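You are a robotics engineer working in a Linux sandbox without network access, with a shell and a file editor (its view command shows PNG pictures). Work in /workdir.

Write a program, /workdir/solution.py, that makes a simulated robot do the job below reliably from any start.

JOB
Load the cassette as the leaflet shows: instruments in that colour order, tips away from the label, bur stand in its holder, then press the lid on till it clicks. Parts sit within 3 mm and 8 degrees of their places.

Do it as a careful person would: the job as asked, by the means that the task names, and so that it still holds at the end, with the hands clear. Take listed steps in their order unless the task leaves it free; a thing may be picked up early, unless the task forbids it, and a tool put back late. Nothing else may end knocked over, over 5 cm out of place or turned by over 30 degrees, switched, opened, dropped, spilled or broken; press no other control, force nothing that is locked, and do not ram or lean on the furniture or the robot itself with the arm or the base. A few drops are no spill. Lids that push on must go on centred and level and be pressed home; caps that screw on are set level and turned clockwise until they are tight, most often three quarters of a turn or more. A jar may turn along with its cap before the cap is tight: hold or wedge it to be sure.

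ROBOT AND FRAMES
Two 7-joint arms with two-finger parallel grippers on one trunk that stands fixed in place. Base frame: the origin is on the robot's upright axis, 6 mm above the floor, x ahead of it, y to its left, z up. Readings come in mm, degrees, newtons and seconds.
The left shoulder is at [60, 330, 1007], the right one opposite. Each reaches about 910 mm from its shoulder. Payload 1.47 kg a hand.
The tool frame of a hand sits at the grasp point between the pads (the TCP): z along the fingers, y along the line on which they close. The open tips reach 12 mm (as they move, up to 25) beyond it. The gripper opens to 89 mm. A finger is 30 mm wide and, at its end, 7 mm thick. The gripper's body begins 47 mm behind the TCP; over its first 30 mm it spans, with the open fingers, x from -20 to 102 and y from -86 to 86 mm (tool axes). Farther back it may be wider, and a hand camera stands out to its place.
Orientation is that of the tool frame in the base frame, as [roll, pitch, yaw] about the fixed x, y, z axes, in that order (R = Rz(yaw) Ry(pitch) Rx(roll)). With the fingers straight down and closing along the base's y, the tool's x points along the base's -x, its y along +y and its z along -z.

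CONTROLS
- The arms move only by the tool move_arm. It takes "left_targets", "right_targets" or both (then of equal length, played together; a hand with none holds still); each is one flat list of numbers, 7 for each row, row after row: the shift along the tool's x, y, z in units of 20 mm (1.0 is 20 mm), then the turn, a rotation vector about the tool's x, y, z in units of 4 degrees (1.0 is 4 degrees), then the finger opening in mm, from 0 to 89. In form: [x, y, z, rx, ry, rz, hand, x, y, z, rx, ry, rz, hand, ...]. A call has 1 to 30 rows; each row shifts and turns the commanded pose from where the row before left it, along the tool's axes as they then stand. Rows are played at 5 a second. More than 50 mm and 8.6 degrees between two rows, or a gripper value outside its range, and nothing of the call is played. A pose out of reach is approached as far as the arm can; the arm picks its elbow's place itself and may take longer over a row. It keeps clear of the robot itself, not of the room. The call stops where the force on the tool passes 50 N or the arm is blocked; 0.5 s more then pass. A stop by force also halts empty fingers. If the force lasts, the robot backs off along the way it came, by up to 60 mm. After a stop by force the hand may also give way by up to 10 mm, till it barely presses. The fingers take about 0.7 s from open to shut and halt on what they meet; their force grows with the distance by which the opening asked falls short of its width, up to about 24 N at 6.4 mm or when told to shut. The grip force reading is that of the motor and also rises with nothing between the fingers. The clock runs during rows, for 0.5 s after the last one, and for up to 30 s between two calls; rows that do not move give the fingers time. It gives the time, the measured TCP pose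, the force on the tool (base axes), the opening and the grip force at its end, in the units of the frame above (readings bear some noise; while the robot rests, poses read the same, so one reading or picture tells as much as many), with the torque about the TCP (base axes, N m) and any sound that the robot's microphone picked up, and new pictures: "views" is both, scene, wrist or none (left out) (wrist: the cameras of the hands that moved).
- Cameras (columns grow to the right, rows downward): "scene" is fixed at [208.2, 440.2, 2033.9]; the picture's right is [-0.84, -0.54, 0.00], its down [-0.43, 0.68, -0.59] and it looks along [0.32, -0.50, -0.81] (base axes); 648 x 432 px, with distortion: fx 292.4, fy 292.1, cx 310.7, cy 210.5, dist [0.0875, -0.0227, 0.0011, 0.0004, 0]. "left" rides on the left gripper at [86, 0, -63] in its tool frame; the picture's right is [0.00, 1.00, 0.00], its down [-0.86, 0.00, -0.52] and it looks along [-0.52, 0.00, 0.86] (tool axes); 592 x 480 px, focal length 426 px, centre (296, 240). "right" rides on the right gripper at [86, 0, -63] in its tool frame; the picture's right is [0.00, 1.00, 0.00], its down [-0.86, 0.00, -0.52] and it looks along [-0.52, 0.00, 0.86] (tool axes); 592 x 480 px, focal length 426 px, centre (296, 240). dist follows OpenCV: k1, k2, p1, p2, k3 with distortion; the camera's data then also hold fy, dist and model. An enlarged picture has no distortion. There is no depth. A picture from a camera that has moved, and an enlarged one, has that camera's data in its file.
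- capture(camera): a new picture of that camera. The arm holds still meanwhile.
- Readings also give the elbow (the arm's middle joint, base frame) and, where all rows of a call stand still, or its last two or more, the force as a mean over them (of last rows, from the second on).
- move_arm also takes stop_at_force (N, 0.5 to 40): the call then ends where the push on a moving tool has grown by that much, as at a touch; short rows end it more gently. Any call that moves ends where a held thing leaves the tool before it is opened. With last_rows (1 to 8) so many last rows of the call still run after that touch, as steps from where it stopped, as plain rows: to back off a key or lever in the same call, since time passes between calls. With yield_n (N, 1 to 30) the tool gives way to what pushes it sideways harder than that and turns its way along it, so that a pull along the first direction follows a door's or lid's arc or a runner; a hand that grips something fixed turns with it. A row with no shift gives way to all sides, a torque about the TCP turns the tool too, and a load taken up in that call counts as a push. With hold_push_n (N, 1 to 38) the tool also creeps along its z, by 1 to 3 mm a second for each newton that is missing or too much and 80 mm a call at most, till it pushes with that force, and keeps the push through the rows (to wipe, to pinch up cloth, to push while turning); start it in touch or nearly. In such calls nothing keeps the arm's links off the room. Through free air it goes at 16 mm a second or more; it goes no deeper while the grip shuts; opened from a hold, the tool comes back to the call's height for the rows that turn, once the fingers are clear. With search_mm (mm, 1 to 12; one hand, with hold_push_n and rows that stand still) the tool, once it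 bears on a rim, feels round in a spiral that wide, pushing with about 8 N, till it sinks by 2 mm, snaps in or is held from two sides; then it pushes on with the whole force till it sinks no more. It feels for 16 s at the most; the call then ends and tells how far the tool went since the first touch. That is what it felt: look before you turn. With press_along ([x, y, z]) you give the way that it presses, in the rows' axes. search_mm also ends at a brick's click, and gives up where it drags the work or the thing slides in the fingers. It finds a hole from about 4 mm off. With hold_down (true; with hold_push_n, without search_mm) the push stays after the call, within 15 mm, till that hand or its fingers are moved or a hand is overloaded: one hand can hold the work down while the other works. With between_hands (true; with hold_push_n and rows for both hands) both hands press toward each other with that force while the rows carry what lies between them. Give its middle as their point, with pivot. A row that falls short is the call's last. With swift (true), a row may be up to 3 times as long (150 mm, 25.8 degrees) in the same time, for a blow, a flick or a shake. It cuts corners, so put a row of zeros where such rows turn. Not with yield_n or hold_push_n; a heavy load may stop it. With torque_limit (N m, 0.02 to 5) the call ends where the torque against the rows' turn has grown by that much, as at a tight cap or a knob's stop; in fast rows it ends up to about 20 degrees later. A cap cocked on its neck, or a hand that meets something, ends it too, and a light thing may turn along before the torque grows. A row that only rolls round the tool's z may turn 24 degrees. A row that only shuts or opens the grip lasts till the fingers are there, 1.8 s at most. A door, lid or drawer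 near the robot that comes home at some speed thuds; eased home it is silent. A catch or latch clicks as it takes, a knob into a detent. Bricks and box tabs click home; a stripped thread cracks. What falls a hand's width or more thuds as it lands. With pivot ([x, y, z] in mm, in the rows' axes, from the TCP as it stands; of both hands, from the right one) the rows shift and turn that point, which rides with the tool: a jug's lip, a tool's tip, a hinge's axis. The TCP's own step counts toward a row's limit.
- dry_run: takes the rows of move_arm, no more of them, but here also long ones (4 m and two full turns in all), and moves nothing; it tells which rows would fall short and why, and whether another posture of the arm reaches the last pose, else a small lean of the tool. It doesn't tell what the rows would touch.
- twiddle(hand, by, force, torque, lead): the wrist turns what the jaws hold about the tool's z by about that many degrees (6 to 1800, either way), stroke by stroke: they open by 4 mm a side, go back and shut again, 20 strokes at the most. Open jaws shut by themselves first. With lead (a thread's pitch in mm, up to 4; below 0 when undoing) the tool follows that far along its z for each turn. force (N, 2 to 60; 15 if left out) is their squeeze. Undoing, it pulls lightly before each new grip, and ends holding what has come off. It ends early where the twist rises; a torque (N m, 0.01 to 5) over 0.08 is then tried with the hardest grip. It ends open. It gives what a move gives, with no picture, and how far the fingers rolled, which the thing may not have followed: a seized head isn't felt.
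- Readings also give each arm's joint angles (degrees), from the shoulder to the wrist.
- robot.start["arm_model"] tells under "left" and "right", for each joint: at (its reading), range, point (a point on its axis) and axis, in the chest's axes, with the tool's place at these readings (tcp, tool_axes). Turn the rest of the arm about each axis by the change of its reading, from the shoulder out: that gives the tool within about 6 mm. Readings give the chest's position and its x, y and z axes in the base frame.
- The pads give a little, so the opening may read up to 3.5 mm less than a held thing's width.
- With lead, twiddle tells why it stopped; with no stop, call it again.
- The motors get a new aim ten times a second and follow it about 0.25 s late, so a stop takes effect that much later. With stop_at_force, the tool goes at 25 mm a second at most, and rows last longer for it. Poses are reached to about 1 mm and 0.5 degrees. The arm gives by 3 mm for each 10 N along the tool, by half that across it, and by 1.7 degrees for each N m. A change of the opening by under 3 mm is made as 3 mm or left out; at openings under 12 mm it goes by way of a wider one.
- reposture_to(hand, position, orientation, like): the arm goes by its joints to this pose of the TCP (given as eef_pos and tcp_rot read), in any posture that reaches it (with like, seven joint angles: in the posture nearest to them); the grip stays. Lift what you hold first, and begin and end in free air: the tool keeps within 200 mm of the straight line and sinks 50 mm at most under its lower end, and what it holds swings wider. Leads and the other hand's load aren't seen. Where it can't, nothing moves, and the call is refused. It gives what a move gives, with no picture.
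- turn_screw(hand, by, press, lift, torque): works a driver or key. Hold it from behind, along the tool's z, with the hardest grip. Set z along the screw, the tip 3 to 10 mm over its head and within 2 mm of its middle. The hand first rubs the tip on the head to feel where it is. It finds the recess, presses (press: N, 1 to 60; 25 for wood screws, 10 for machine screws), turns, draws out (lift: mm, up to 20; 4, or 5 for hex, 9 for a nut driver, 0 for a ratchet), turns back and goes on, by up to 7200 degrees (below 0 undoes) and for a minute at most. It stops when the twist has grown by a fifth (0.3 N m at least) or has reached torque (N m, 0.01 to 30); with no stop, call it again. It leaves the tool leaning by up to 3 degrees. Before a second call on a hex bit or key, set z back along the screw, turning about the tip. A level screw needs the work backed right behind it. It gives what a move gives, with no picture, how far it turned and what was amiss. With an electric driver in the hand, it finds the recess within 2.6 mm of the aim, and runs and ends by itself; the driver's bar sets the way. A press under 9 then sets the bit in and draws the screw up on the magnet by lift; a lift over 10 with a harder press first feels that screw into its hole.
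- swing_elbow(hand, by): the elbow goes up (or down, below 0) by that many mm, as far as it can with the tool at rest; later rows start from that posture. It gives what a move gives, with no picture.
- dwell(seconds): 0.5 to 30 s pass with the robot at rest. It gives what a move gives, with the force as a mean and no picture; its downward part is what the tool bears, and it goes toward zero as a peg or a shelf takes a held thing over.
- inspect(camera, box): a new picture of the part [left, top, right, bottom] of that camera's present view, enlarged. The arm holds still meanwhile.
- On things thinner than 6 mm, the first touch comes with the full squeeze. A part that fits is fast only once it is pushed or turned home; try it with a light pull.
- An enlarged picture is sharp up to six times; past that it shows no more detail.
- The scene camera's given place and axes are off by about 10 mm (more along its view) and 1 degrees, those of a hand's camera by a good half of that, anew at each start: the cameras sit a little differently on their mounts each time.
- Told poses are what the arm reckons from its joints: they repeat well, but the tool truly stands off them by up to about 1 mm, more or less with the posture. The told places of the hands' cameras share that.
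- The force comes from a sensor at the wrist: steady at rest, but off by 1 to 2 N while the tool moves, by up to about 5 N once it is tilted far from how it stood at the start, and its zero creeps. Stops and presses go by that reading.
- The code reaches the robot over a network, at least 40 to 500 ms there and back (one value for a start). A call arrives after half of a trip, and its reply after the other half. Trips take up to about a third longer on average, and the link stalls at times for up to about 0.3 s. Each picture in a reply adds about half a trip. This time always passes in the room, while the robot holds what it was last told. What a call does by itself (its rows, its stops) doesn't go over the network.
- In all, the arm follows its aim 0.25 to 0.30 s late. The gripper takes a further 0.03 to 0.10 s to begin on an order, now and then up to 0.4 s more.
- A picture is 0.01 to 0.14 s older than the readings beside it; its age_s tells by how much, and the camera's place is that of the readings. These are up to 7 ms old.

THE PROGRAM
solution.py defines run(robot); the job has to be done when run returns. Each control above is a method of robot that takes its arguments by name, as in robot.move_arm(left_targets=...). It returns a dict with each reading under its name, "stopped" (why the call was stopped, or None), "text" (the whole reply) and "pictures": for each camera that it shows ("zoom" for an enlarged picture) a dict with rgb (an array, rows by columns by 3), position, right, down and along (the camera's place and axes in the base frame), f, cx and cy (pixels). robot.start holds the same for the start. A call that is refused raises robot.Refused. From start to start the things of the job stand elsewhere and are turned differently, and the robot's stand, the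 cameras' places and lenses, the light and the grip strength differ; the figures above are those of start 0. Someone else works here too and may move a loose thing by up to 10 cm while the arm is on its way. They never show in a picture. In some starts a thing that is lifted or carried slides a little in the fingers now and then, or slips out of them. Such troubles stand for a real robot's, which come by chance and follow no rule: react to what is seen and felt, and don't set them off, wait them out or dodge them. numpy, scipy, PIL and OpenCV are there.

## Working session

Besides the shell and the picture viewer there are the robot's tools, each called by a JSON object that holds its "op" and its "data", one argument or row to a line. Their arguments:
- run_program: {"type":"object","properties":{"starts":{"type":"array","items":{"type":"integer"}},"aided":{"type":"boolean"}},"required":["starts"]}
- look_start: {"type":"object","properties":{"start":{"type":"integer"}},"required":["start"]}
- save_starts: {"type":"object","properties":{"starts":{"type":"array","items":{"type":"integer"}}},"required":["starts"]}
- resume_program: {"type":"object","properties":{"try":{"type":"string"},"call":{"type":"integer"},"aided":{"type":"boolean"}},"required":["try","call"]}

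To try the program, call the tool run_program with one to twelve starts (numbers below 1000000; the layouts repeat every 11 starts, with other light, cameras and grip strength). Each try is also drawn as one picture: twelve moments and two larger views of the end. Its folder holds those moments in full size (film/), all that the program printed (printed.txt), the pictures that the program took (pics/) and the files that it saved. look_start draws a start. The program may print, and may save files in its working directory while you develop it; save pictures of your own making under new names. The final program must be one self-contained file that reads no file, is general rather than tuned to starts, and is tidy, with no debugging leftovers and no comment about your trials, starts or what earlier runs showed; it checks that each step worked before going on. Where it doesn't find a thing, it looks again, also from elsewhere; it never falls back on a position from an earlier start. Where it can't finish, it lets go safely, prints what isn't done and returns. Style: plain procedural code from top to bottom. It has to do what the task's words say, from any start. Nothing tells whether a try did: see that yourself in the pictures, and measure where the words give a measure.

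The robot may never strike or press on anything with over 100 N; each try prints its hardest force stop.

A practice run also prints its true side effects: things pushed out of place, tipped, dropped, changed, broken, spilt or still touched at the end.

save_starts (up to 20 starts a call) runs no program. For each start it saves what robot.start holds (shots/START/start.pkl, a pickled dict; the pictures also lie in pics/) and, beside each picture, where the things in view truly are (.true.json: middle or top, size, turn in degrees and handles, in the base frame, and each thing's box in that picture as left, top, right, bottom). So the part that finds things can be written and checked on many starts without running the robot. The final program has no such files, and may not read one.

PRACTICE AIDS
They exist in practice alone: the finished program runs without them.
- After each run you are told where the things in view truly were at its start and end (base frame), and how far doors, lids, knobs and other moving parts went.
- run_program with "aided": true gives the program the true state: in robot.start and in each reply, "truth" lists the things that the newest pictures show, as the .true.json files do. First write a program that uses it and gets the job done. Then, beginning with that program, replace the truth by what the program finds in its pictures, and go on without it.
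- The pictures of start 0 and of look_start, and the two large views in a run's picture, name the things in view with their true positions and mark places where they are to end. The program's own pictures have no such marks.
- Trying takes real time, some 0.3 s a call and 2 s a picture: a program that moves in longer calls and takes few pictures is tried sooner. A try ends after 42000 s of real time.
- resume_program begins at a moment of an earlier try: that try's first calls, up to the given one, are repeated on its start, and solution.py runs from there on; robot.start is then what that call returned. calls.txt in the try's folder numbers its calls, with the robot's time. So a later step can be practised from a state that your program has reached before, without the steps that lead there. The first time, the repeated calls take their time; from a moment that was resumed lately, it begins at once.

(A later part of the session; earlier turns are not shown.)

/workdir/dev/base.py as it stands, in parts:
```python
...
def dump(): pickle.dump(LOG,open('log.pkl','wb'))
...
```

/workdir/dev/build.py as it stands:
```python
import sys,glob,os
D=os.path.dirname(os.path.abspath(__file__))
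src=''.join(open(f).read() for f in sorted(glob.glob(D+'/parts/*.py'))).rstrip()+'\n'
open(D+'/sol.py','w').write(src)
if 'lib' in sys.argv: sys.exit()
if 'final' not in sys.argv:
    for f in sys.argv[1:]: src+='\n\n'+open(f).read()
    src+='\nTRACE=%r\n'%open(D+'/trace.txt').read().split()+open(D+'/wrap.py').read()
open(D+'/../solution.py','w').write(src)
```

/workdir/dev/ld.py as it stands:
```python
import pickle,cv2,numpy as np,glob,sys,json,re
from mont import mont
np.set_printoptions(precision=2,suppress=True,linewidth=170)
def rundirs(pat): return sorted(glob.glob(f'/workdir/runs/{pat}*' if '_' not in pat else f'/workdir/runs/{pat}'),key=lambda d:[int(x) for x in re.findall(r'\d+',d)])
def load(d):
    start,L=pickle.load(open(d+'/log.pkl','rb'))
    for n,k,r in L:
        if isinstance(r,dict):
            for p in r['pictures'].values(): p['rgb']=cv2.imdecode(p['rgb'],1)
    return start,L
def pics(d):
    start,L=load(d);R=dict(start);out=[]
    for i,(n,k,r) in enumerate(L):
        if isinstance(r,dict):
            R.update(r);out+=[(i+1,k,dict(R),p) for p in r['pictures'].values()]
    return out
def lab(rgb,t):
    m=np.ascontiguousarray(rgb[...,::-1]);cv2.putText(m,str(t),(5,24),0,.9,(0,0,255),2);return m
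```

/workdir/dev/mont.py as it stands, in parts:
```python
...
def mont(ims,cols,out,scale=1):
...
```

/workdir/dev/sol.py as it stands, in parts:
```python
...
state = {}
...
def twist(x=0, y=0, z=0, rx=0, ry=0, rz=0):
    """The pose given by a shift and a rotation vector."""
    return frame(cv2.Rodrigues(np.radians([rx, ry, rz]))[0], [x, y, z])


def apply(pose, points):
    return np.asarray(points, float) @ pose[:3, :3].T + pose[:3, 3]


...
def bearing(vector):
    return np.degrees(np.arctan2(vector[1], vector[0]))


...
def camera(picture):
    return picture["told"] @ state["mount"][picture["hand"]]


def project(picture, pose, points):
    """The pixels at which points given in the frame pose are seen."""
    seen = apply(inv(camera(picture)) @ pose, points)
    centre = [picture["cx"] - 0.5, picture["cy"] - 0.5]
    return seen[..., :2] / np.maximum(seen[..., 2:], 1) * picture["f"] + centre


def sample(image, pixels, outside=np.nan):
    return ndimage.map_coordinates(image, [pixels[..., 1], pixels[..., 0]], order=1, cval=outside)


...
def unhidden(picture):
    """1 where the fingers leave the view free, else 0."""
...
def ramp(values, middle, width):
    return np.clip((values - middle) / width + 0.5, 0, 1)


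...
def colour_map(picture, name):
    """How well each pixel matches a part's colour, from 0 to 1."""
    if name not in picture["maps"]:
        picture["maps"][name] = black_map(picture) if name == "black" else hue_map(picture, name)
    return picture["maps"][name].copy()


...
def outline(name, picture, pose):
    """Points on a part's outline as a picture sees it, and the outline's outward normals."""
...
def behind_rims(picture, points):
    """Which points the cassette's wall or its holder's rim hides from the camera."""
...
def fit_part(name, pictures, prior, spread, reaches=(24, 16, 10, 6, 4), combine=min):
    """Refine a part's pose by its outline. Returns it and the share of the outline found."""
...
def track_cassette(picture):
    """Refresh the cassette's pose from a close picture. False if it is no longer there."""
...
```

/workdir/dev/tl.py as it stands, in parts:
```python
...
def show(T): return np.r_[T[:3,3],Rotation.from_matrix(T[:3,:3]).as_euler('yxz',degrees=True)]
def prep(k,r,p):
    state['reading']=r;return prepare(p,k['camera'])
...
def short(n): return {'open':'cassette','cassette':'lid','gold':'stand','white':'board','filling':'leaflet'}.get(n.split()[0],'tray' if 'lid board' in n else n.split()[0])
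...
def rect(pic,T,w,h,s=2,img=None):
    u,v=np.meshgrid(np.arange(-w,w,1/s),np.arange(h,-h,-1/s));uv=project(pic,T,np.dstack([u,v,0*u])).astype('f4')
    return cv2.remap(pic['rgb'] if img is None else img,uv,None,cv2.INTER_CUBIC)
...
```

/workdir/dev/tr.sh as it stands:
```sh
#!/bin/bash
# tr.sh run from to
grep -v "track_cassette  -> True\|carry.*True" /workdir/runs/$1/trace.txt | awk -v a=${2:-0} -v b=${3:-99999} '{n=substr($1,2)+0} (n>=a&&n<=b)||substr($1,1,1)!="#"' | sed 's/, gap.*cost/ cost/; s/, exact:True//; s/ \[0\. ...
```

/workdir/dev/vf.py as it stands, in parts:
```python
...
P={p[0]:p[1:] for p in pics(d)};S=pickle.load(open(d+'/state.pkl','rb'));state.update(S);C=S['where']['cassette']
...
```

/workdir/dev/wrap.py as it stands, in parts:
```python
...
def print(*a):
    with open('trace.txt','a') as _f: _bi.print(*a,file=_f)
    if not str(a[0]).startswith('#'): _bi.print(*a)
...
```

```bash
cd /workdir/dev; python3 ev.py 016; ./tr.sh 016_start1 | grep -v "mis \|row .* F\|lower.*True" | tail -75
```

```text
016_start1 blu(-0.2,-1.0,-1;-0,0) yel(-0.2,1.1,-1;-0,0) gre(-0.1,-0.3,-1;-0,0) ora(0.0,0.4,0;-0,0) red(0.1,0.5,0;-0,0) pur(0.2,0.1,0;-0,0) pin(0.2,-0.8,0;-0,0) bla(0.2,-0.1,0;-0,0) sta(-239.9,210.6,-4;13,0)!! lid(72.1,-260.9,-20;-1,0)!! | END t 1127.0 calls 504 cpu 99
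016_start2 blu(-0.3,0.0,-1;1,0) yel(-0.5,-0.5,-1;-0,0) gre(-0.2,0.7,-1;-0,0) ora(-0.3,-0.3,0;-0,0) red(-0.6,-0.8,0;-0,0) pur(-0.1,-0.6,0;-0,0) pin(-0.2,1.0,0;-0,0) bla(-0.7,1.0,0;-0,0) sta(-1.0,0.9,-0;-0,0) lid(-260.8,-116.3,-20;-62,0)!! | END t 678.1 calls 342 cpu 27
016_start3 blu(0.1,-0.3,-1;-0,0) yel(-0.2,-0.0,-1;-0,0) gre(-0.9,0.6,-1;-0,0) ora(-0.5,-0.5,0;-0,0) red(-0.4,-1.2,0;-0,0) pur(-1.1,-0.5,0;-0,0) pin(-0.2,0.3,0;-0,0) bla(-0.5,0.0,0;-0,0) sta(-0.2,-0.2,1;-0,0) lid(0.0,-0.0,0;-0,0) #251snap | END t 509.4 calls 255 cpu 24
016_start6 blu(-0.9,-0.7,-1;-0,0) yel(0.3,0.4,-1;-0,0) gre(-0.4,-0.4,-1;-0,0) ora(-1.1,-0.1,0;-0,0) red(-0.9,0.8,0;-0,0) pur(-0.6,0.2,0;1,0) pin(-0.6,0.1,0;-0,0) bla(-0.4,0.5,0;-0,0) sta(-1.0,-0.1,-0;-0,0) lid(0.0,0.0,0;-0,0) #463snap | END t 1102.6 calls 467 cpu 72
016_start7 blu(1.3,-0.4,-1;-1,0) yel(-0.2,-0.1,-1;0,0) gre(0.5,0.2,-1;0,0) ora(-0.2,-0.2,0;0,0) red(0.3,-0.4,0;0,0) pur(1.0,-0.0,0;-1,0) pin(-0.2,-0.8,0;0,0) bla(-0.3,0.7,0;0,0) sta(205.5,26.2,-6;-71,0)!! lid(-325.2,4.1,-20;73,0)!! | END t 1117.0 calls 597 cpu 156
016_start8 blu(-0.2,1.4,-1;1,0) yel(0.2,-0.3,-1;1,0) gre(0.3,0.6,-1;1,0) ora(-0.1,-1.1,0;1,0) red(0.4,-0.6,0;1,0) pur(-0.1,-1.0,0;-0,0) pin(-0.4,-0.7,0;1,0) bla(0.1,-0.7,0;1,0) sta(0.6,-0.9,-0;-0,0) lid(-0.0,0.0,0;-0,0) #270snap | END t 516.5 calls 274 cpu 31
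016_start9 blu(0.5,1.8,0;-1,0) yel(0.2,1.2,0;0,0) gre(0.7,1.2,0;0,0) ora(0.6,0.1,0;0,0) red(0.4,-0.6,0;-1,0) pur(0.7,0.5,0;0,0) pin(-0.0,-0.2,0;0,0) bla(-0.5,-0.4,0;-1,0) sta(0.1,-0.5,0;-1,0) lid(0.0,0.0,0;-1,0) #272snap | END t 500.3 calls 276 cpu 25
016_start10 blu(-0.2,0.4,-1;-0,0) yel(-0.2,-0.2,-1;-0,0) gre(-0.5,-0.4,-1;-0,0) ora(-0.2,-1.5,0;-0,0) red(0.5,-0.9,0;-0,0) pur(-1.0,-0.3,0;-0,0) pin(-0.8,0.3,0;-0,0) bla(-0.8,-0.8,0;1,0) sta(-0.9,-0.6,-0;-0,0) lid(-0.0,0.0,0;-0,0) #304snap | END t 614.3 calls 308 cpu 48
#332 sight black -> (0.25, <699.4 -3.5 752.5 -0.0 -0.0 -91.1>) 
#335 sight black -> (0.53, <503.5 -174.4 752.4 -0.0 -0.0 5.2>) 
#335 plan black -> (left, {pose:<5.2 -0.0 19.3 180.0 15.0 90.0>, width:12 cost:1.65}, <637.2 168.9 752.2 0.0 0.0 176.3>) 
#340 examine black left -> False <503.5 -174.4 752.4 -0.0 -0.0 5.2>
#343 sight black -> (0.26, <484.9 -64.8 752.4 -0.0 -0.0 8.7>) 
#345 sight black -> (0.18, <492.5 -80.6 751.9 -0.0 -0.0 3.5>) 
#347 sight black -> (0.32, <503.5 -173.2 752.4 -0.0 -0.0 5.2>) 
#349 sight black -> (0.20, <626.3 248.3 752.6 0.0 0.1 85.8>) 
#351 sight black -> (0.08, <745.6 110.7 753.2 -0.0 0.2 91.4>) 
#354 sight black -> (0.22, <636.2 169.9 755.1 0.0 -0.2 176.7>) 
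#354 plan black -> (left, {pose:<5.2 -0.0 19.3 180.0 15.0 90.0>, width:12 cost:1.65}, <637.2 168.9 752.2 0.0 0.0 176.3>) 
#358 examine black left -> False <503.5 -173.2 752.4 -0.0 -0.0 5.2>
#361 sight black -> (0.27, <486.0 -63.3 752.3 -0.0 -0.0 8.3>) 
#363 sight black -> (0.19, <492.4 -80.9 752.0 -0.0 -0.0 3.9>) 
#365 sight black -> (0.11, <503.6 -173.4 752.4 0.0 0.0 5.3>) 
#367 sight black -> (0.19, <626.8 248.6 752.5 -0.0 0.0 85.5>) 
#369 sight black -> (0.10, <745.4 110.9 753.2 -0.0 0.2 90.8>) 
#372 sight black -> (0.24, <636.3 169.7 754.9 0.0 -0.2 176.8>) 
#375 sight black -> (0.22, <861.3 -831.9 752.3 -0.0 0.0 95.6>) 
#375 plan black -> (left, {pose:<5.2 -0.0 19.3 180.0 15.0 90.0>, width:12 cost:1.65}, <637.2 168.9 752.2 0.0 0.0 176.3>) 
#380 examine black left -> False <486.0 -63.3 752.3 -0.0 -0.0 8.3>
#383 sight black -> (0.19, <637.8 177.6 755.1 0.0 0.5 -4.9>) 
#385 sight black -> (0.11, <492.5 -81.2 752.1 -0.0 -0.0 4.1>) 
#387 sight black -> (0.20, <626.6 248.3 752.6 0.0 0.0 85.6>) 
#390 sight black -> (0.22, <636.2 169.1 754.9 0.0 -0.1 176.6>) 
#393 sight black -> (0.16, <503.7 -173.0 752.4 0.0 0.0 5.2>) 
#395 sight black -> (0.08, <750.2 113.9 750.3 -0.0 0.0 89.9>) 
#398 sight black -> (0.11, <639.7 168.0 754.8 -0.0 -0.1 176.7>) 
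#400 sight black -> (0.24, <663.8 -3.2 752.4 0.0 0.0 -91.6>) 
#400 plan black -> (left, {pose:<3.8 -0.0 21.7 180.0 -10.0 -90.0>, width:12 cost:3.19}, <637.2 168.9 752.2 0.0 0.0 176.3>) 
#404 examine black left -> False <663.8 -3.2 752.4 0.0 0.0 -91.6>
#407 sight black -> (0.24, <801.7 173.2 752.9 0.0 0.0 -3.0>) 
#409 sight black -> (0.18, <626.5 248.5 752.6 0.0 0.1 85.8>) 
#411 sight black -> (0.12, <633.0 135.3 752.5 0.0 0.0 -10.8>) 
#414 sight black -> (0.23, <636.1 169.8 754.9 -0.0 -0.2 176.8>) 
#417 sight black -> (0.09, <747.6 112.8 752.2 -0.0 0.1 89.7>) 
#420 sight black -> (0.10, <640.3 168.5 755.1 -0.0 -0.1 176.4>) 
#423 sight black -> (0.11, <503.4 -173.4 752.5 -0.0 0.0 5.2>) 
#426 sight black -> (0.18, <638.9 166.6 755.2 0.0 0.1 176.5>) 
#426 plan black -> None  [2.3s]
#430 examine black left -> False <801.1 172.9 752.2 0.0 0.0 -2.9>
#432 sight black -> (0.15, <638.7 167.4 753.2 0.0 -0.1 176.8>) 
#434 sight black -> (0.14, <638.9 169.0 753.8 -0.0 -0.1 176.5>) 
#436 sight black -> (0.18, <638.7 166.5 754.5 0.0 0.1 176.3>) 
#438 sight black -> (0.22, <636.4 169.8 754.3 -0.0 -0.2 176.7>) 
#441 sight black -> (0.21, <626.6 248.8 751.6 0.0 0.0 85.7>) 
#443 sight black -> (0.08, <745.7 110.6 752.7 -0.0 0.2 91.0>) 
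#445 sight black -> (0.12, <492.0 -80.4 751.3 -0.0 -0.0 4.0>) 
#448 sight black -> (0.06, <782.6 270.2 750.4 -0.0 0.0 82.7>) 
#448 plan black -> (left, {pose:<5.2 -0.0 19.3 180.0 -15.0 -90.0>, width:12 cost:0.85}, <636.6 168.6 751.5 0.0 0.0 176.3>) 
#452 examine black left -> False <637.1 170.9 754.4 -0.0 -0.2 176.7>
#454 sight black -> (0.21, <775.9 151.9 751.0 -0.0 0.0 176.0>) 
#456 sight black -> (0.20, <775.9 155.8 751.0 0.0 0.0 175.8>) 
#458 sight black -> (0.12, <803.2 169.1 751.1 -0.0 0.0 175.3>) 
#460 sight black -> (0.09, <671.6 181.9 750.1 -0.0 -0.1 177.1>) 
#463 sight black -> (0.20, <626.3 248.9 751.9 0.0 0.1 85.8>) 
#465 sight black -> (0.13, <435.3 -22.0 752.5 0.0 -0.1 12.2>) 
#468 sight black -> (0.10, <754.4 273.2 750.1 -0.0 0.1 83.9>) 
#471 sight black -> (0.08, <750.0 113.9 750.0 -0.0 -0.0 90.7>) 
#471 plan black -> None  [3.6s]
#476 examine black left -> False <775.4 151.1 750.6 -0.0 0.0 176.0>
#478 sight black -> (0.10, <638.7 168.0 753.2 -0.0 -0.1 176.5>) 
#480 sight black -> (0.11, <670.7 171.4 748.8 -0.0 -0.0 178.0>) 
#482 sight black -> (0.17, <670.5 -4.4 751.4 -0.0 0.0 -91.4>) 
#484 sight black -> (0.14, <636.5 169.7 753.9 0.0 -0.2 176.7>) 
#487 sight black -> (0.17, <652.9 246.7 751.5 -0.0 0.0 85.7>) 
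#489 sight black -> (0.09, <746.2 112.2 752.0 -0.0 0.2 90.8>) 
#492 sight black -> (0.10, <753.8 272.9 750.1 -0.0 0.1 83.7>) 
#495 sight black -> (0.12, <492.0 -79.4 751.0 -0.0 -0.0 4.4>) 
#497 sight black -> (0.13, <502.8 -173.3 751.3 0.0 0.0 5.2>) 
#497 plan black -> None  [4.7s]
#502 examine black left -> True <757.8 166.0 736.1 0.0 28.2 162.8>
#502 plan black -> None  [1.2s]
Stopped: the black instrument cannot be gripped where it lies. Not done: loading the instruments, loading the bur stand, closing the lid.
END t 1127.0 calls 504 cpu 99
```

```bash
cd /workdir/dev; ./tr.sh 016_start1 | grep  "black\|review" | head -16; echo; ./tr.sh 016_start7 | grep  "black\|review" | head -20; echo;  ./tr.sh 016_start2 | awk '/plan lid/{f=1} f' | head -14; echo; ./tr.sh 016_start6 | grep "False\|None\|review" | cut -c1-110| head -40
```

```text
#40 read_leaflet  -> (blue, yellow, green, orange, red, purple, pink, black) 
#45 sight black -> (0.88, <694.7 -118.1 751.6 0.0 0.1 178.8>) 
#49 mis black -> 288.25 
#265 plan black -> (left, {pose:<5.5 -0.4 20.7 -174.0 -15.0 -90.0>, width:12 cost:1.78}, <637.0 169.7 751.4 0.0 0.0 176.3>) 
#269 examine black left -> True <695.0 -118.4 752.0 0.0 0.1 179.2>
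#269 mis black -> 288.79 
#269 plan black -> (left, {pose:<5.5 -0.4 20.7 -174.0 -15.0 -90.0>, width:12 cost:1.78}, <637.0 169.7 751.4 0.0 0.0 176.3>) 
#274 pick_up black left -> <5.5 -0.5 20.4 -174.4 -15.0 -90.0> 
#278  lower black left -> True 
#280 mis black -> 0.31 
#284 examine black left -> False <637.4 169.3 751.4 -0.2 -0.1 176.4>
#286 sight black -> (0.35, <775.7 151.6 750.9 -0.0 0.0 176.1>) 
#288 sight black -> (0.35, <775.8 159.3 751.6 -0.0 -0.0 176.0>) 
#290 sight black -> (0.18, <638.9 166.4 754.1 0.0 0.0 176.3>) 
#292 sight black -> (0.16, <643.3 179.4 752.2 -0.0 0.1 -1.5>) 
#295 sight black -> (0.29, <487.5 19.4 751.5 0.0 0.0 5.1>) 

#36 read_leaflet  -> (blue, yellow, green, orange, red, purple, pink, black) 
#42 sight black -> (0.88, <688.4 -347.9 766.2 -0.0 0.0 174.9>) 
#44 mis black -> 171.68 
#197 plan black -> (right, {pose:<5.5 -68.4 20.7 -174.0 -15.0 -90.0>, width:12 cost:7.18}, <832.3 -149.5 766.8 0.0 0.0 -77.3>) 
#201 examine black right -> True <688.6 -347.9 767.0 0.0 -0.2 174.9>
#201 mis black -> 215.82 
#201 plan black -> (right, {pose:<5.5 -68.4 20.7 -174.0 -15.0 -90.0>, width:12 cost:7.18}, <832.3 -149.5 766.8 0.0 0.0 -77.3>) 
#206 pick_up black right -> <5.8 -67.4 21.5 -174.1 -15.0 -90.0> 
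#210  lower black right -> True 
#212 mis black -> 0.50 
#216 examine black right -> False <832.4 -149.1 766.1 -0.2 0.0 -77.3>
#218 sight black -> (0.44, <833.7 -147.8 767.0 -0.0 0.0 -76.8>) 
#220 sight black -> (0.44, <833.8 -148.1 767.0 -0.0 0.0 -76.9>) 
#222 sight black -> (0.44, <507.9 -170.7 766.8 -0.0 0.0 -5.0>) 
#224 sight black -> (0.34, <817.9 -62.9 767.8 -0.0 0.0 -77.4>) 
#224 plan black -> (right, {pose:<5.5 -68.4 20.7 -174.0 -15.0 -90.0>, width:12 cost:7.18}, <832.4 -149.6 766.6 0.0 0.0 -77.3>) 
#228 examine black right -> False <507.9 -170.7 766.8 -0.0 0.0 -5.0>
#230 sight black -> (0.23, <803.9 -92.5 768.1 -0.0 0.1 -77.1>) 
#232 sight black -> (0.35, <817.2 -63.2 767.8 -0.0 0.0 -77.6>) 
#234 sight black -> (0.35, <508.1 -173.8 766.8 -0.0 0.0 -5.0>) 

#281 plan lid -> (left, {pose:<-0.0 0.2 26.4 -171.0 0.0 -90.0>, width:62 cost:2.00}, <752.9 49.1 783.5 0.0 0.0 -101.7>) 
#283 examine lid left -> True <691.4 328.2 762.4 0.0 0.0 15.6>
#283 mis lid -> 217.12 
#283 plan lid -> (left, {pose:<0.0 -0.2 26.4 -171.0 0.0 90.0>, width:62 cost:2.00}, <752.9 49.1 783.5 0.0 0.0 78.3>) 
#286 examine lid left -> True <691.8 328.1 762.6 -0.1 -0.1 15.6>
#286 mis lid -> 216.90 
#286 plan lid -> (left, {pose:<-0.0 0.2 26.4 -171.0 0.0 -90.0>, width:62 cost:2.00}, <752.9 49.1 783.5 0.0 0.0 -101.7>) 
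#289 examine lid left -> True <691.5 328.4 762.5 0.0 0.0 15.6>
#289 mis lid -> 217.20 
#289 plan lid -> (left, {pose:<0.0 -0.2 26.4 -171.0 0.0 90.0>, width:62 cost:2.00}, <752.9 49.1 783.5 0.0 0.0 78.3>) 
#292 examine lid left -> True <691.5 328.1 762.5 -0.1 -0.1 15.6>
#292 mis lid -> 216.98 
#292 plan lid -> (left, {pose:<-0.0 0.2 26.4 -171.0 0.0 -90.0>, width:62 cost:2.00}, <752.9 49.1 783.5 0.0 0.0 -101.7>) 
#295 examine lid left -> True <691.6 328.2 762.4 -0.0 0.0 15.6>

#4 find_cassette  -> None  [2.9s]
#249  lower black left -> False 
#259 examine black left -> False <614.8 24.2 775.6 -0.0 0.6 172.5>
#276 plan black -> None  [4.6s]
#285 examine black left -> False <705.3 22.3 777.0 -0.0 -6.2 169.8>
#303 plan black -> None  [4.8s]
#307 examine black left -> False <752.0 0.7 767.3 0.0 -0.1 172.0>
#336 pick_up black left -> None 
#356 review_cassette  -> None 
#383 review_cassette  -> None  [1.2s]
#388 examine stand right -> False <918.7 -246.0 751.9 -0.0 0.1 76.6>
#442 review_cassette  -> None  [1.9s]
#463 t=1094 move_arm STOP None HEARD snap
```

```bash
cd /workdir/dev; cat vf.py; cat > vb.py <<'EOF'
from tl import *
ims=[]
for a in sys.argv[1:]:
    run,cs=a.split(':');P={p[0]:p[1:] for p in pics(rundirs(run)[0])}
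    for c in cs.split(','):
        p=prep(*P[int(c)]);m=colour_map(p,'black')
        ims+=[lab(p['rgb'],c),lab(np.clip((p['rgb']/255.)**.5*300,0,255).astype('u1'),''),lab(np.dstack([m*255]*3).astype('u1'),'')]
mont(ims,3,'/tmp/a.png',.8)
EOF
python3 vb.py 016_start1:282,284 016_start7:214,216
```

```text
"view fit: run name calls..."
from tl import *
d=rundirs(sys.argv[1])[0];n=sys.argv[2]
P={p[0]:p[1:] for p in pics(d)};S=pickle.load(open(d+'/state.pkl','rb'));state.update(S);C=S['where']['cassette']
ims=[]
for c in map(int,sys.argv[3:]):
        cs=[k for k in P if k<=c][-2:]
        pp=[prep(*P[k]) for k in cs];t={short(t['name']):t for t in P[cs[1]][1]['truth']}.get(n)
        T=twist(*t['centre'],rz=t['yaw'])@twist(z=-12.5*(n=='stand'))
        spread = np.array([20, 20, 20, 0.02, 0.02, 20] if n == "stand" else [20, 20, 20, 20, 0.01, 20])
        pose,sh=fit_part(n,pp,T,spread)
        print(c,'%.2f'%sh,show(inv(T)@pose))
        for p in pp:
            cm=colour_map(p,n)
            pts,nr,px,f=measure_outline(n,p,cm,unhidden(p),pose,4)
            m=lab(p['rgb'],c)
            dots(m,project(p,pose,pts),(255,0,0));dots(m,px[f],(0,0,255));ims+=[m,(cm*255).astype('u1')]
mont(ims,2,'/tmp/a.png')
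```

View /tmp/a.png

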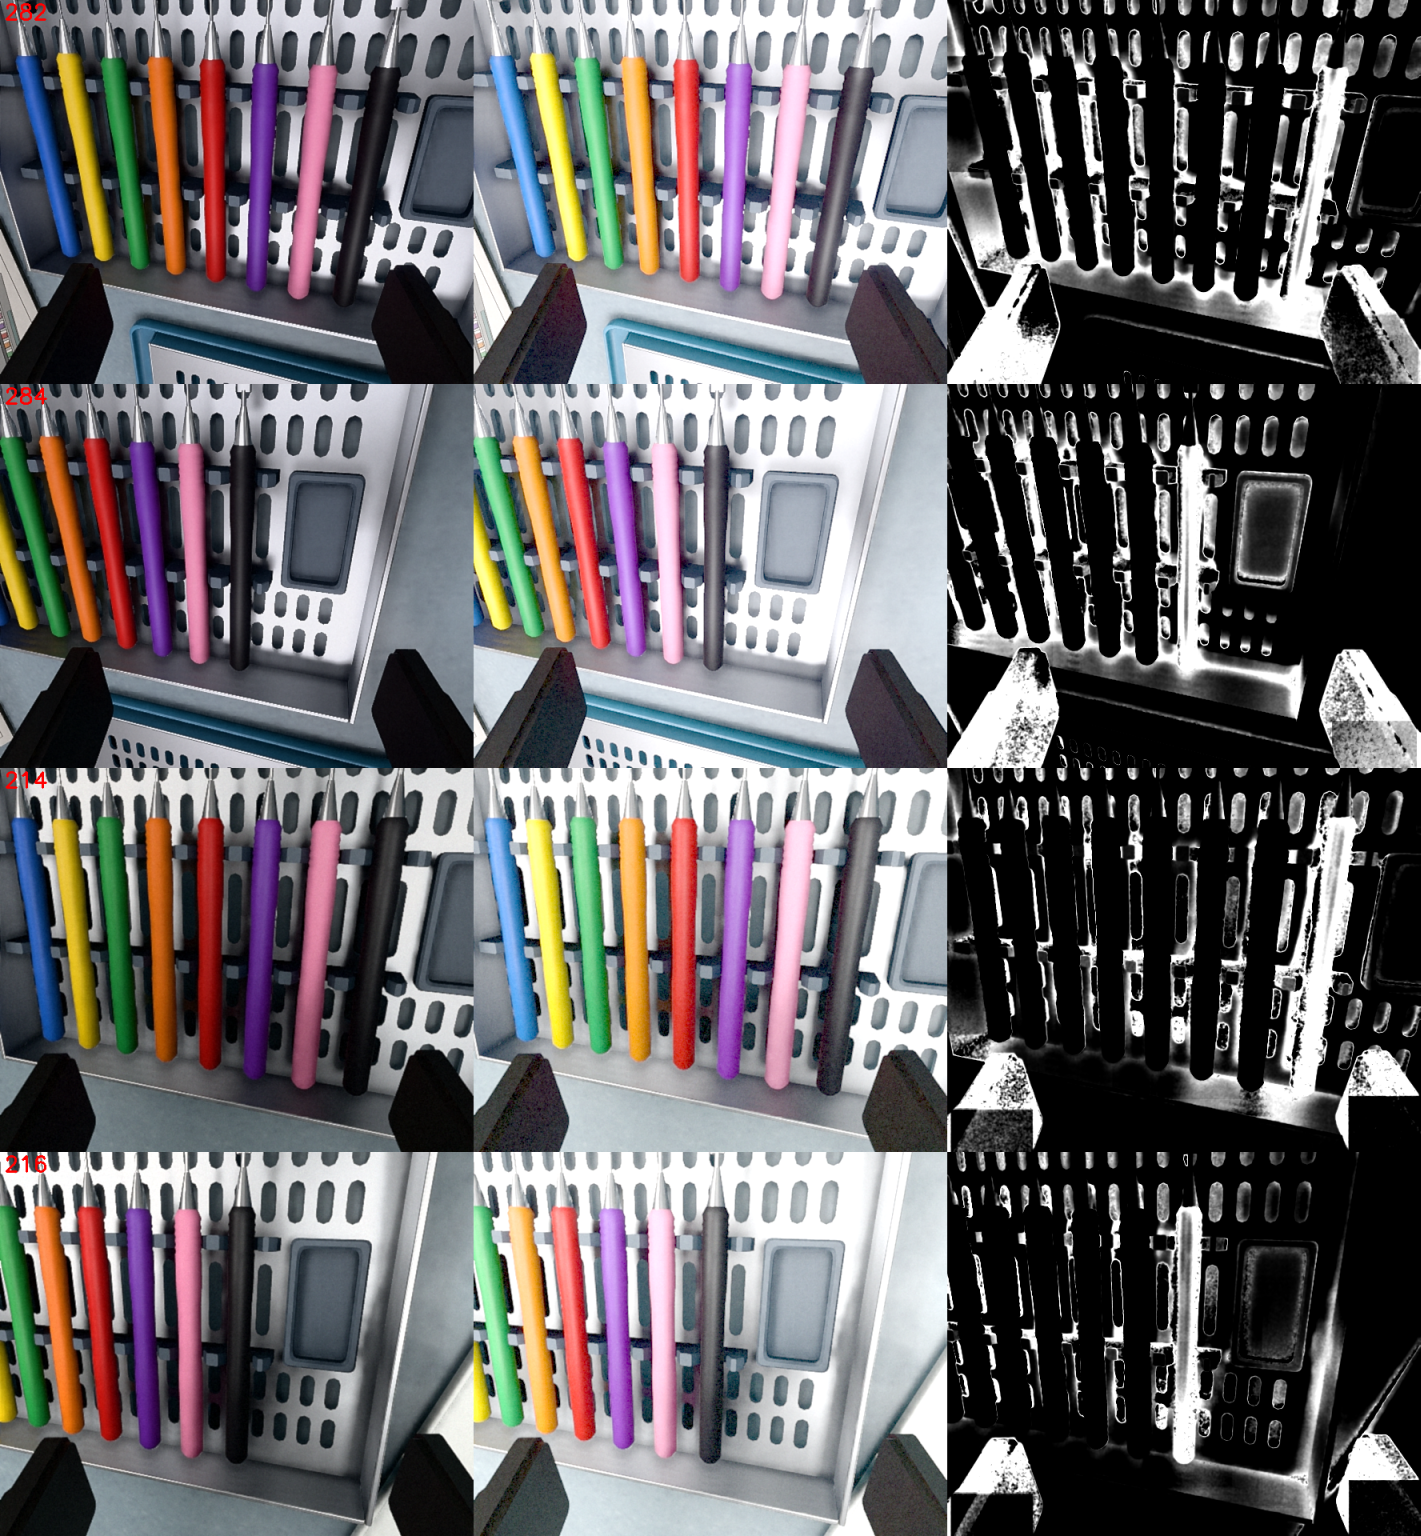

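```bash
cd /workdir/dev; cat > mkblack.py <<'EOF'
"collect pictures with the true black pose"
from tl import *
out=[]
for d in sum([rundirs(a) for a in sys.argv[1:]],[]):
    start,L=pickle.load(open(d+'/log.pkl','rb'));S=pickle.load(open(d+'/state.pkl','rb'));R=dict(start);T={}
    kind={}
    for l in open(d+'/trace.txt'):
        w=l.split()
        if len(w)>2 and w[1] in('examine','sight','review_cassette'): kind.setdefault(int(w[0][1:]),[]).append((w[1],w[2]))
    prev=None
    for i,(n,k,r) in enumerate(L):
        if not isinstance(r,dict): continue
        R.update(r);now={short(t['name']):t for t in r.get('truth') or []};T.update(now)
        if n!='capture' or k['camera']=='scene': continue
        h=k['camera']
        e=dict(run=d.split('/')[-1],call=i+1,k=k,R={a:R[a] for a in(h+'_eef_pos',h+'_tcp_rot',h+'_finger_gap')},p=r['pictures'][h],T=dict(T),now=set(now),mount=S['mount'],C=S['where']['cassette'],kind=kind.get(i+1,[]))
        out.append(e)
pickle.dump(out,open('/tmp/allpics.pkl','wb'));print(len(out))
EOF
python3 mkblack.py 011 013 015 016
cat > bl.py <<'EOF'
from tl import *
ALL=pickle.load(open('/tmp/allpics.pkl','rb'))
def get(e):
    state['mount']=e['mount'];c=e['T']['cassette'];C=e['C']
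    if norm(C[:2,3]-c['centre'][:2])>3: C=twist(*c['centre'][:2],C[2,3],rz=c['yaw'])
    state['where']={'cassette':C}
    return prep(e['k'],e['R'],dict(e['p'],rgb=cv2.imdecode(e['p']['rgb'],1)))
def tpose(e,n='black'):
    t=e['T'][n];c=e['T']['cassette'];C=twist(*c['centre'],rz=c['yaw']);l=apply(inv(C),t['centre'])
    seated=abs(l[0]-67)<2.5 and abs(l[1])<5 and abs(l[2]-2)<2.1
    return twist(*t['centre'],rz=c['yaw'] if seated else t['yaw'])@twist(y=.5),seated
PAIRS=[(ALL[i-1],e) for i,e in enumerate(ALL) if ('examine','black') in e['kind']]
def inview(p,T):
    px=project(p,T,[[0,-80,0],[0,30,0]]);return (sample(unhidden(p),px,0)>.5).all()
EOF
cat > t12.py <<'EOF'
from bl import *
ims=[];cnt={}
for a,b in PAIRS:
    T,s=tpose(b)
    if not s or cnt.get(b['run'],0)>=1: continue
    pp=[get(a),get(b)]
    if not inview(pp[1],T): continue
    cnt[b['run']]=cnt.get(b['run'],0)+1
    for p in pp:
        m=rect(p,T@twist(y=-15),19,82,3.5);ims.append(lab(np.clip((m/255.)**.5*330,0,255).astype('u1'),b['run'][1:3]+b['run'][9:]))
mont(ims,12,'/tmp/a.png')
EOF
python3 t12.py
```

```text
1687
```

View /tmp/a.png

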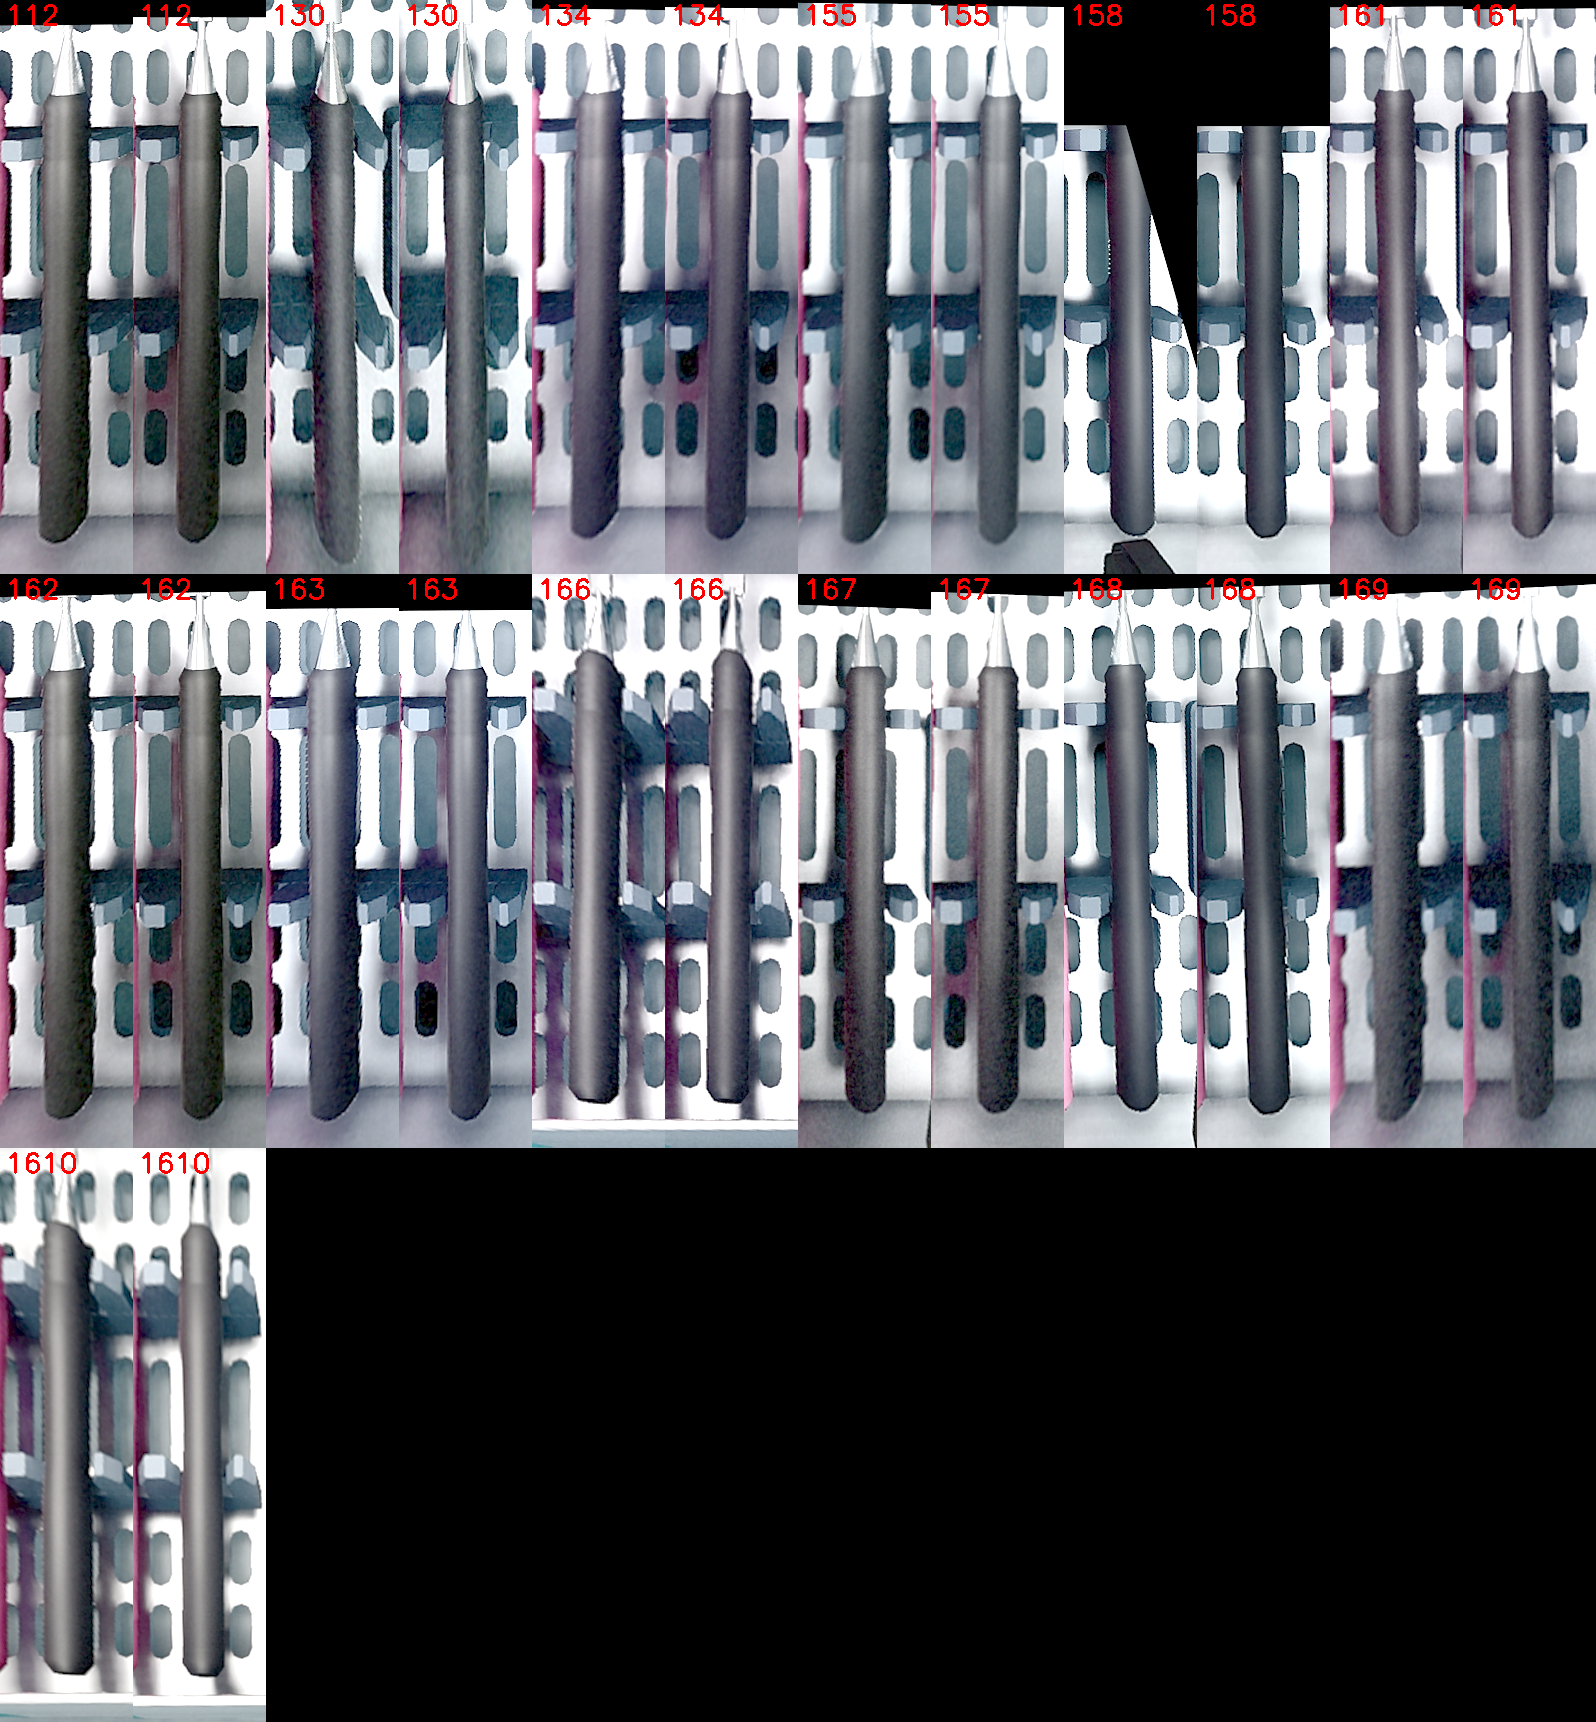

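```bash
cd /workdir/dev; cat > t13.py <<'EOF'
from bl import *
rng=np.random.default_rng(0)
D=[];seen=set()
for a,b in PAIRS:
    T,s=tpose(b);pp=[get(a),get(b)]
    t=b['T']['black']
    if not inview(pp[1],T) or not inview(pp[0],T) or (not s and (t['tilt']!=90 or b['run'][:3]=='015')): continue
    if norm(apply(inv(camera(pp[1])),T[:3,3]))>240: continue
    key=(b['run'],tuple(t['centre']),tuple(np.round(pp[1]['tool'][:3,3]/10)))
    if key in seen: continue
    seen.add(key)
    if s:
        if not track_cassette(pp[1]): continue
        C=state['where']['cassette'];c=b['T']['cassette'];l=apply(inv(twist(*c['centre'],rz=bearing(C[:,0]))),t['centre']);T=C@twist(67,l[1]+.5,13.8)
    D.append((b['run'],b['call'],s,pp,T,dict(state['where']),b['mount']))
SP=np.array([20,20,20,20,.01,20])
def test(k=4,amp=3,verbose=True):
    rng=np.random.default_rng(0);E=[]
    for run,c,s,pp,T,W,M in D:
        state['where']=W;state['mount']=M;es=[]
        for i in range(k):
            pose,sh=sol.fit_part('black',pp,T@twist(*rng.uniform(-1,1,6)*[amp,amp,amp,1,0,2]*(i>0)),SP)
            es.append(np.r_[show(inv(T)@pose)[[0,1,2,4,5]],sh,s])
        es=np.array(es);E+=list(es)
        if verbose and s: print(run,c,es[0,:6],'spread',np.ptp(es[:,:3],axis=0).max().round(1),es[:,5].min().round(2))
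    E=np.array(E)
    for s in(0,1):
        B=E[E[:,6]==s];print(s,len(B),'med',np.median(B[:,:6],0),'p95',np.percentile(abs(B[:,:5]),95,0),'share',np.percentile(B[:,5],[0,10]))
if __name__=='__main__': test()
EOF
python3 t13.py
```

```text
011_start2 242 [ 0.78  0.34  1.79  0.59 -0.22  0.67] spread 0.1 0.66
011_start2 296 [ 0.73 -0.58  0.55 -0.02  0.14  0.77] spread 0.0 0.77
011_start2 302 [ 0.38 -0.76 -0.22 -0.28  0.27  0.74] spread 0.0 0.74
011_start2 308 [ 0.51 -0.6   0.25 -0.08  0.24  0.78] spread 0.0 0.78
011_start2 314 [ 0.55 -0.34  0.92  0.17  0.18  0.71] spread 0.0 0.71
011_start2 320 [ 0.53 -0.52  0.35 -0.03  0.14  0.73] spread 0.0 0.73
011_start2 350 [ 0.66 -0.4   0.81  0.1   0.14  0.79] spread 0.0 0.79
013_start0 336 [-0.57 -0.4  -0.06 -0.69  0.43  0.66] spread 0.0 0.64
013_start4 208 [ 0.17 -0.17  0.64  0.35 -0.29  0.59] spread 0.0 0.59
015_start5 516 [-0.55 -0.14  0.51  0.05  0.07  0.68] spread 0.0 0.67
015_start8 481 [ 0.23  0.63  0.22 -0.64 -0.29  0.69] spread 0.0 0.69
015_start8 511 [ 0.27  0.09  0.53 -0.4  -0.04  0.71] spread 0.0 0.7
015_start8 541 [ 0.35  0.82  0.34 -0.74 -0.44  0.7 ] spread 0.0 0.69
016_start1 284 [ 0.84  0.45  1.34 -4.75  1.34  0.27] spread 0.4 0.27
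016_start1 452 [ 1.16  0.95  3.95 -3.35  1.28  0.28] spread 1.0 0.27
016_start2 255 [-0.05 -0.45  1.04  0.26  0.11  0.57] spread 0.0 0.57
016_start3 202 [0.26 0.15 1.2  0.38 0.06 0.59] spread 0.0 0.59
016_start6 236 [ 1.12 -1.04  2.75 -2.24  0.55  0.45] spread 0.0 0.45
016_start6 241 [  0.43  -1.4    1.44 -10.43   2.91   0.33] spread 1.5 0.31
016_start6 376 [ 0.29 -1.11  1.44 -0.99  0.37  0.53] spread 0.0 0.53
016_start7 216 [ 0.92 -0.41  3.8   2.08  0.04  0.3 ] spread 0.9 0.28
016_start8 196 [-0.32  1.01  0.89  0.38  0.45  0.79] spread 0.0 0.79
016_start9 199 [-0.28  1.    1.6   0.73  0.    0.53] spread 0.0 0.53
016_start9 214 [-0.46  0.39  0.39 -0.05  0.11  0.63] spread 0.0 0.63
016_start10 200 [ 0.15  0.34  1.47 -0.69  0.59  0.57] spread 7.6 0.42
0 56 med [ 0.24 -0.05 -0.03  0.07  0.03  0.81] p95 [1.   0.94 2.19 0.36 0.59] share [0.5  0.65]
1 100 med [ 0.35 -0.17  0.85 -0.05  0.14  0.65] p95 [1.12 1.11 3.95 4.75 1.34] share [0.27 0.31]
```

```bash
cd /workdir/dev; cat > t14.py <<'EOF'
from t13 import *
P=dict(c=10,k=3,cap=.3,sig=20,thr=.12,win=1.6)
def mo(name, picture, colour, free, pose, reach):
    points, normals = outline(name, picture, pose)
    pixels = project(picture, pose, points)
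    visible = sample(free, pixels + 4 * normals, 0) > 0.5
    visible &= ~behind_rims(picture, apply(pose, points))
    points, normals, pixels = points[visible], normals[visible], pixels[visible]
    offsets = np.arange(-reach - 4, reach + 4.1, 0.5)
    probes = pixels[:, None] + offsets[:, None] * normals[:, None]
    rgb = np.dstack([sample(channel, probes) for channel in cv2.split(picture["balanced"])])
    v=rgb.mean(2);match=-np.log(v+P['c']);k=P['k']
    fall = np.nan_to_num((match[:, 8-k:-8-k] - match[:, 8+k:len(offsets)-8+k])*ramp(v[:,2:-14],90,-50))
    contrast = np.nan_to_num(np.maximum(-np.gradient(match if P.get('logc',1) else -v, axis=1),0))[:, 8:-8]
    offsets = offsets[8:-8]
    merit = np.tanh(np.maximum(fall, 0)/P['cap']) * (1 - 0.3 * abs(offsets) / reach)
    if P['sig']:
        W=np.exp(-(norm(pixels[:,None]-pixels,axis=2)/P['sig'])**2-(1-normals@normals.T)/.03)
        merit=merit*(W@merit)
    rows, best = np.arange(len(merit)), merit.argmax(1)
    weights = np.maximum(contrast - 0.6 * contrast[rows, best, None], 0)
    weights = weights * (abs(offsets - offsets[best, None]) < P['win']) + 1e-12
    shift = (weights * offsets).sum(1) / weights.sum(1)
    return points, normals, pixels + shift[:, None] * normals, fall[rows, best] > P['thr']
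sol.measure_outline=mo
if __name__=='__main__':
  B=dict(P)
  for ch in [{},dict(sig=0),dict(sig=60),dict(logc=0),dict(k=2),dict(k=5),dict(cap=.15),dict(cap=.8),dict(sig=0,cap=.8,logc=0)]:
    P.clear();P.update(B,**ch);print(ch);test(2,verbose=False)
EOF
python3 t14.py
```

```text
{}
0 28 med [ 0.11 -0.17 -0.2   0.29  0.05  0.84] p95 [0.7  0.87 1.76 0.78 0.63] share [0.68 0.81]
1 50 med [-0.01  0.06  0.81  0.56  0.03  0.7 ] p95 [2.66 1.75 6.86 4.35 1.07] share [0.24 0.48]
{'sig': 0}
0 28 med [ 0.11 -0.18 -0.27  0.24  0.05  0.84] p95 [0.7  0.88 1.67 0.61 0.62] share [0.71 0.81]
1 50 med [0.06 0.18 1.06 0.54 0.   0.71] p95 [1.11 1.25 4.64 2.64 0.76] share [0.37 0.56]
{'sig': 60}
0 28 med [ 0.07 -0.17 -0.37  0.3  -0.    0.84] p95 [1.67 2.47 7.27 1.01 0.81] share [0.56 0.81]
1 50 med [-0.01  0.26  0.54  0.41  0.04  0.65] p95 [ 4.56  4.23 15.19  9.13  2.72] share [0.33 0.38]
{'logc': 0}
0 28 med [0.22 0.08 0.15 0.12 0.02 0.94] p95 [0.71 0.92 1.65 0.45 0.59] share [0.68 0.9 ]
1 50 med [0.02 0.1  0.84 0.34 0.06 0.72] p95 [2.34 1.96 6.06 3.92 0.95] share [0.34 0.47]
{'k': 2}
0 28 med [ 0.11 -0.14 -0.2   0.29  0.05  0.83] p95 [0.7  0.86 1.69 0.75 0.64] share [0.67 0.79]
1 50 med [0.04 0.07 0.86 0.52 0.02 0.71] p95 [0.87 1.35 4.67 2.85 0.77] share [0.22 0.46]
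{'k': 5}
0 28 med [ 0.11 -0.19 -0.3   0.27  0.02  0.88] p95 [0.7  0.93 1.67 0.62 0.63] share [0.62 0.85]
1 50 med [0.01 0.   0.58 0.5  0.03 0.72] p95 [ 4.14  4.04 14.15  6.    2.16] share [0.29 0.46]
{'cap': 0.15}
0 28 med [ 0.12 -0.18 -0.2   0.29  0.05  0.86] p95 [0.7  0.87 1.64 0.59 0.63] share [0.73 0.83]
1 50 med [-0.   -0.03  0.37  0.27  0.08  0.78] p95 [ 3.59  3.47 10.89  4.99  1.79] share [0.33 0.53]
{'cap': 0.8}
0 28 med [ 0.12 -0.13 -0.24  0.26  0.05  0.82] p95 [0.7  0.85 1.7  0.72 0.63] share [0.66 0.76]
1 50 med [ 0.11  0.36  1.69  0.93 -0.    0.6 ] p95 [1.36 1.48 4.99 3.31 0.84] share [0.22 0.41]
{'sig': 0, 'cap': 0.8, 'logc': 0}
0 28 med [0.21 0.07 0.1  0.1  0.02 0.92] p95 [0.71 0.91 1.69 0.38 0.59] share [0.66 0.88]
1 50 med [ 0.21  0.46  1.78  0.48 -0.03  0.63] p95 [1.42 1.54 5.29 2.84 0.66] share [0.21 0.41]
```

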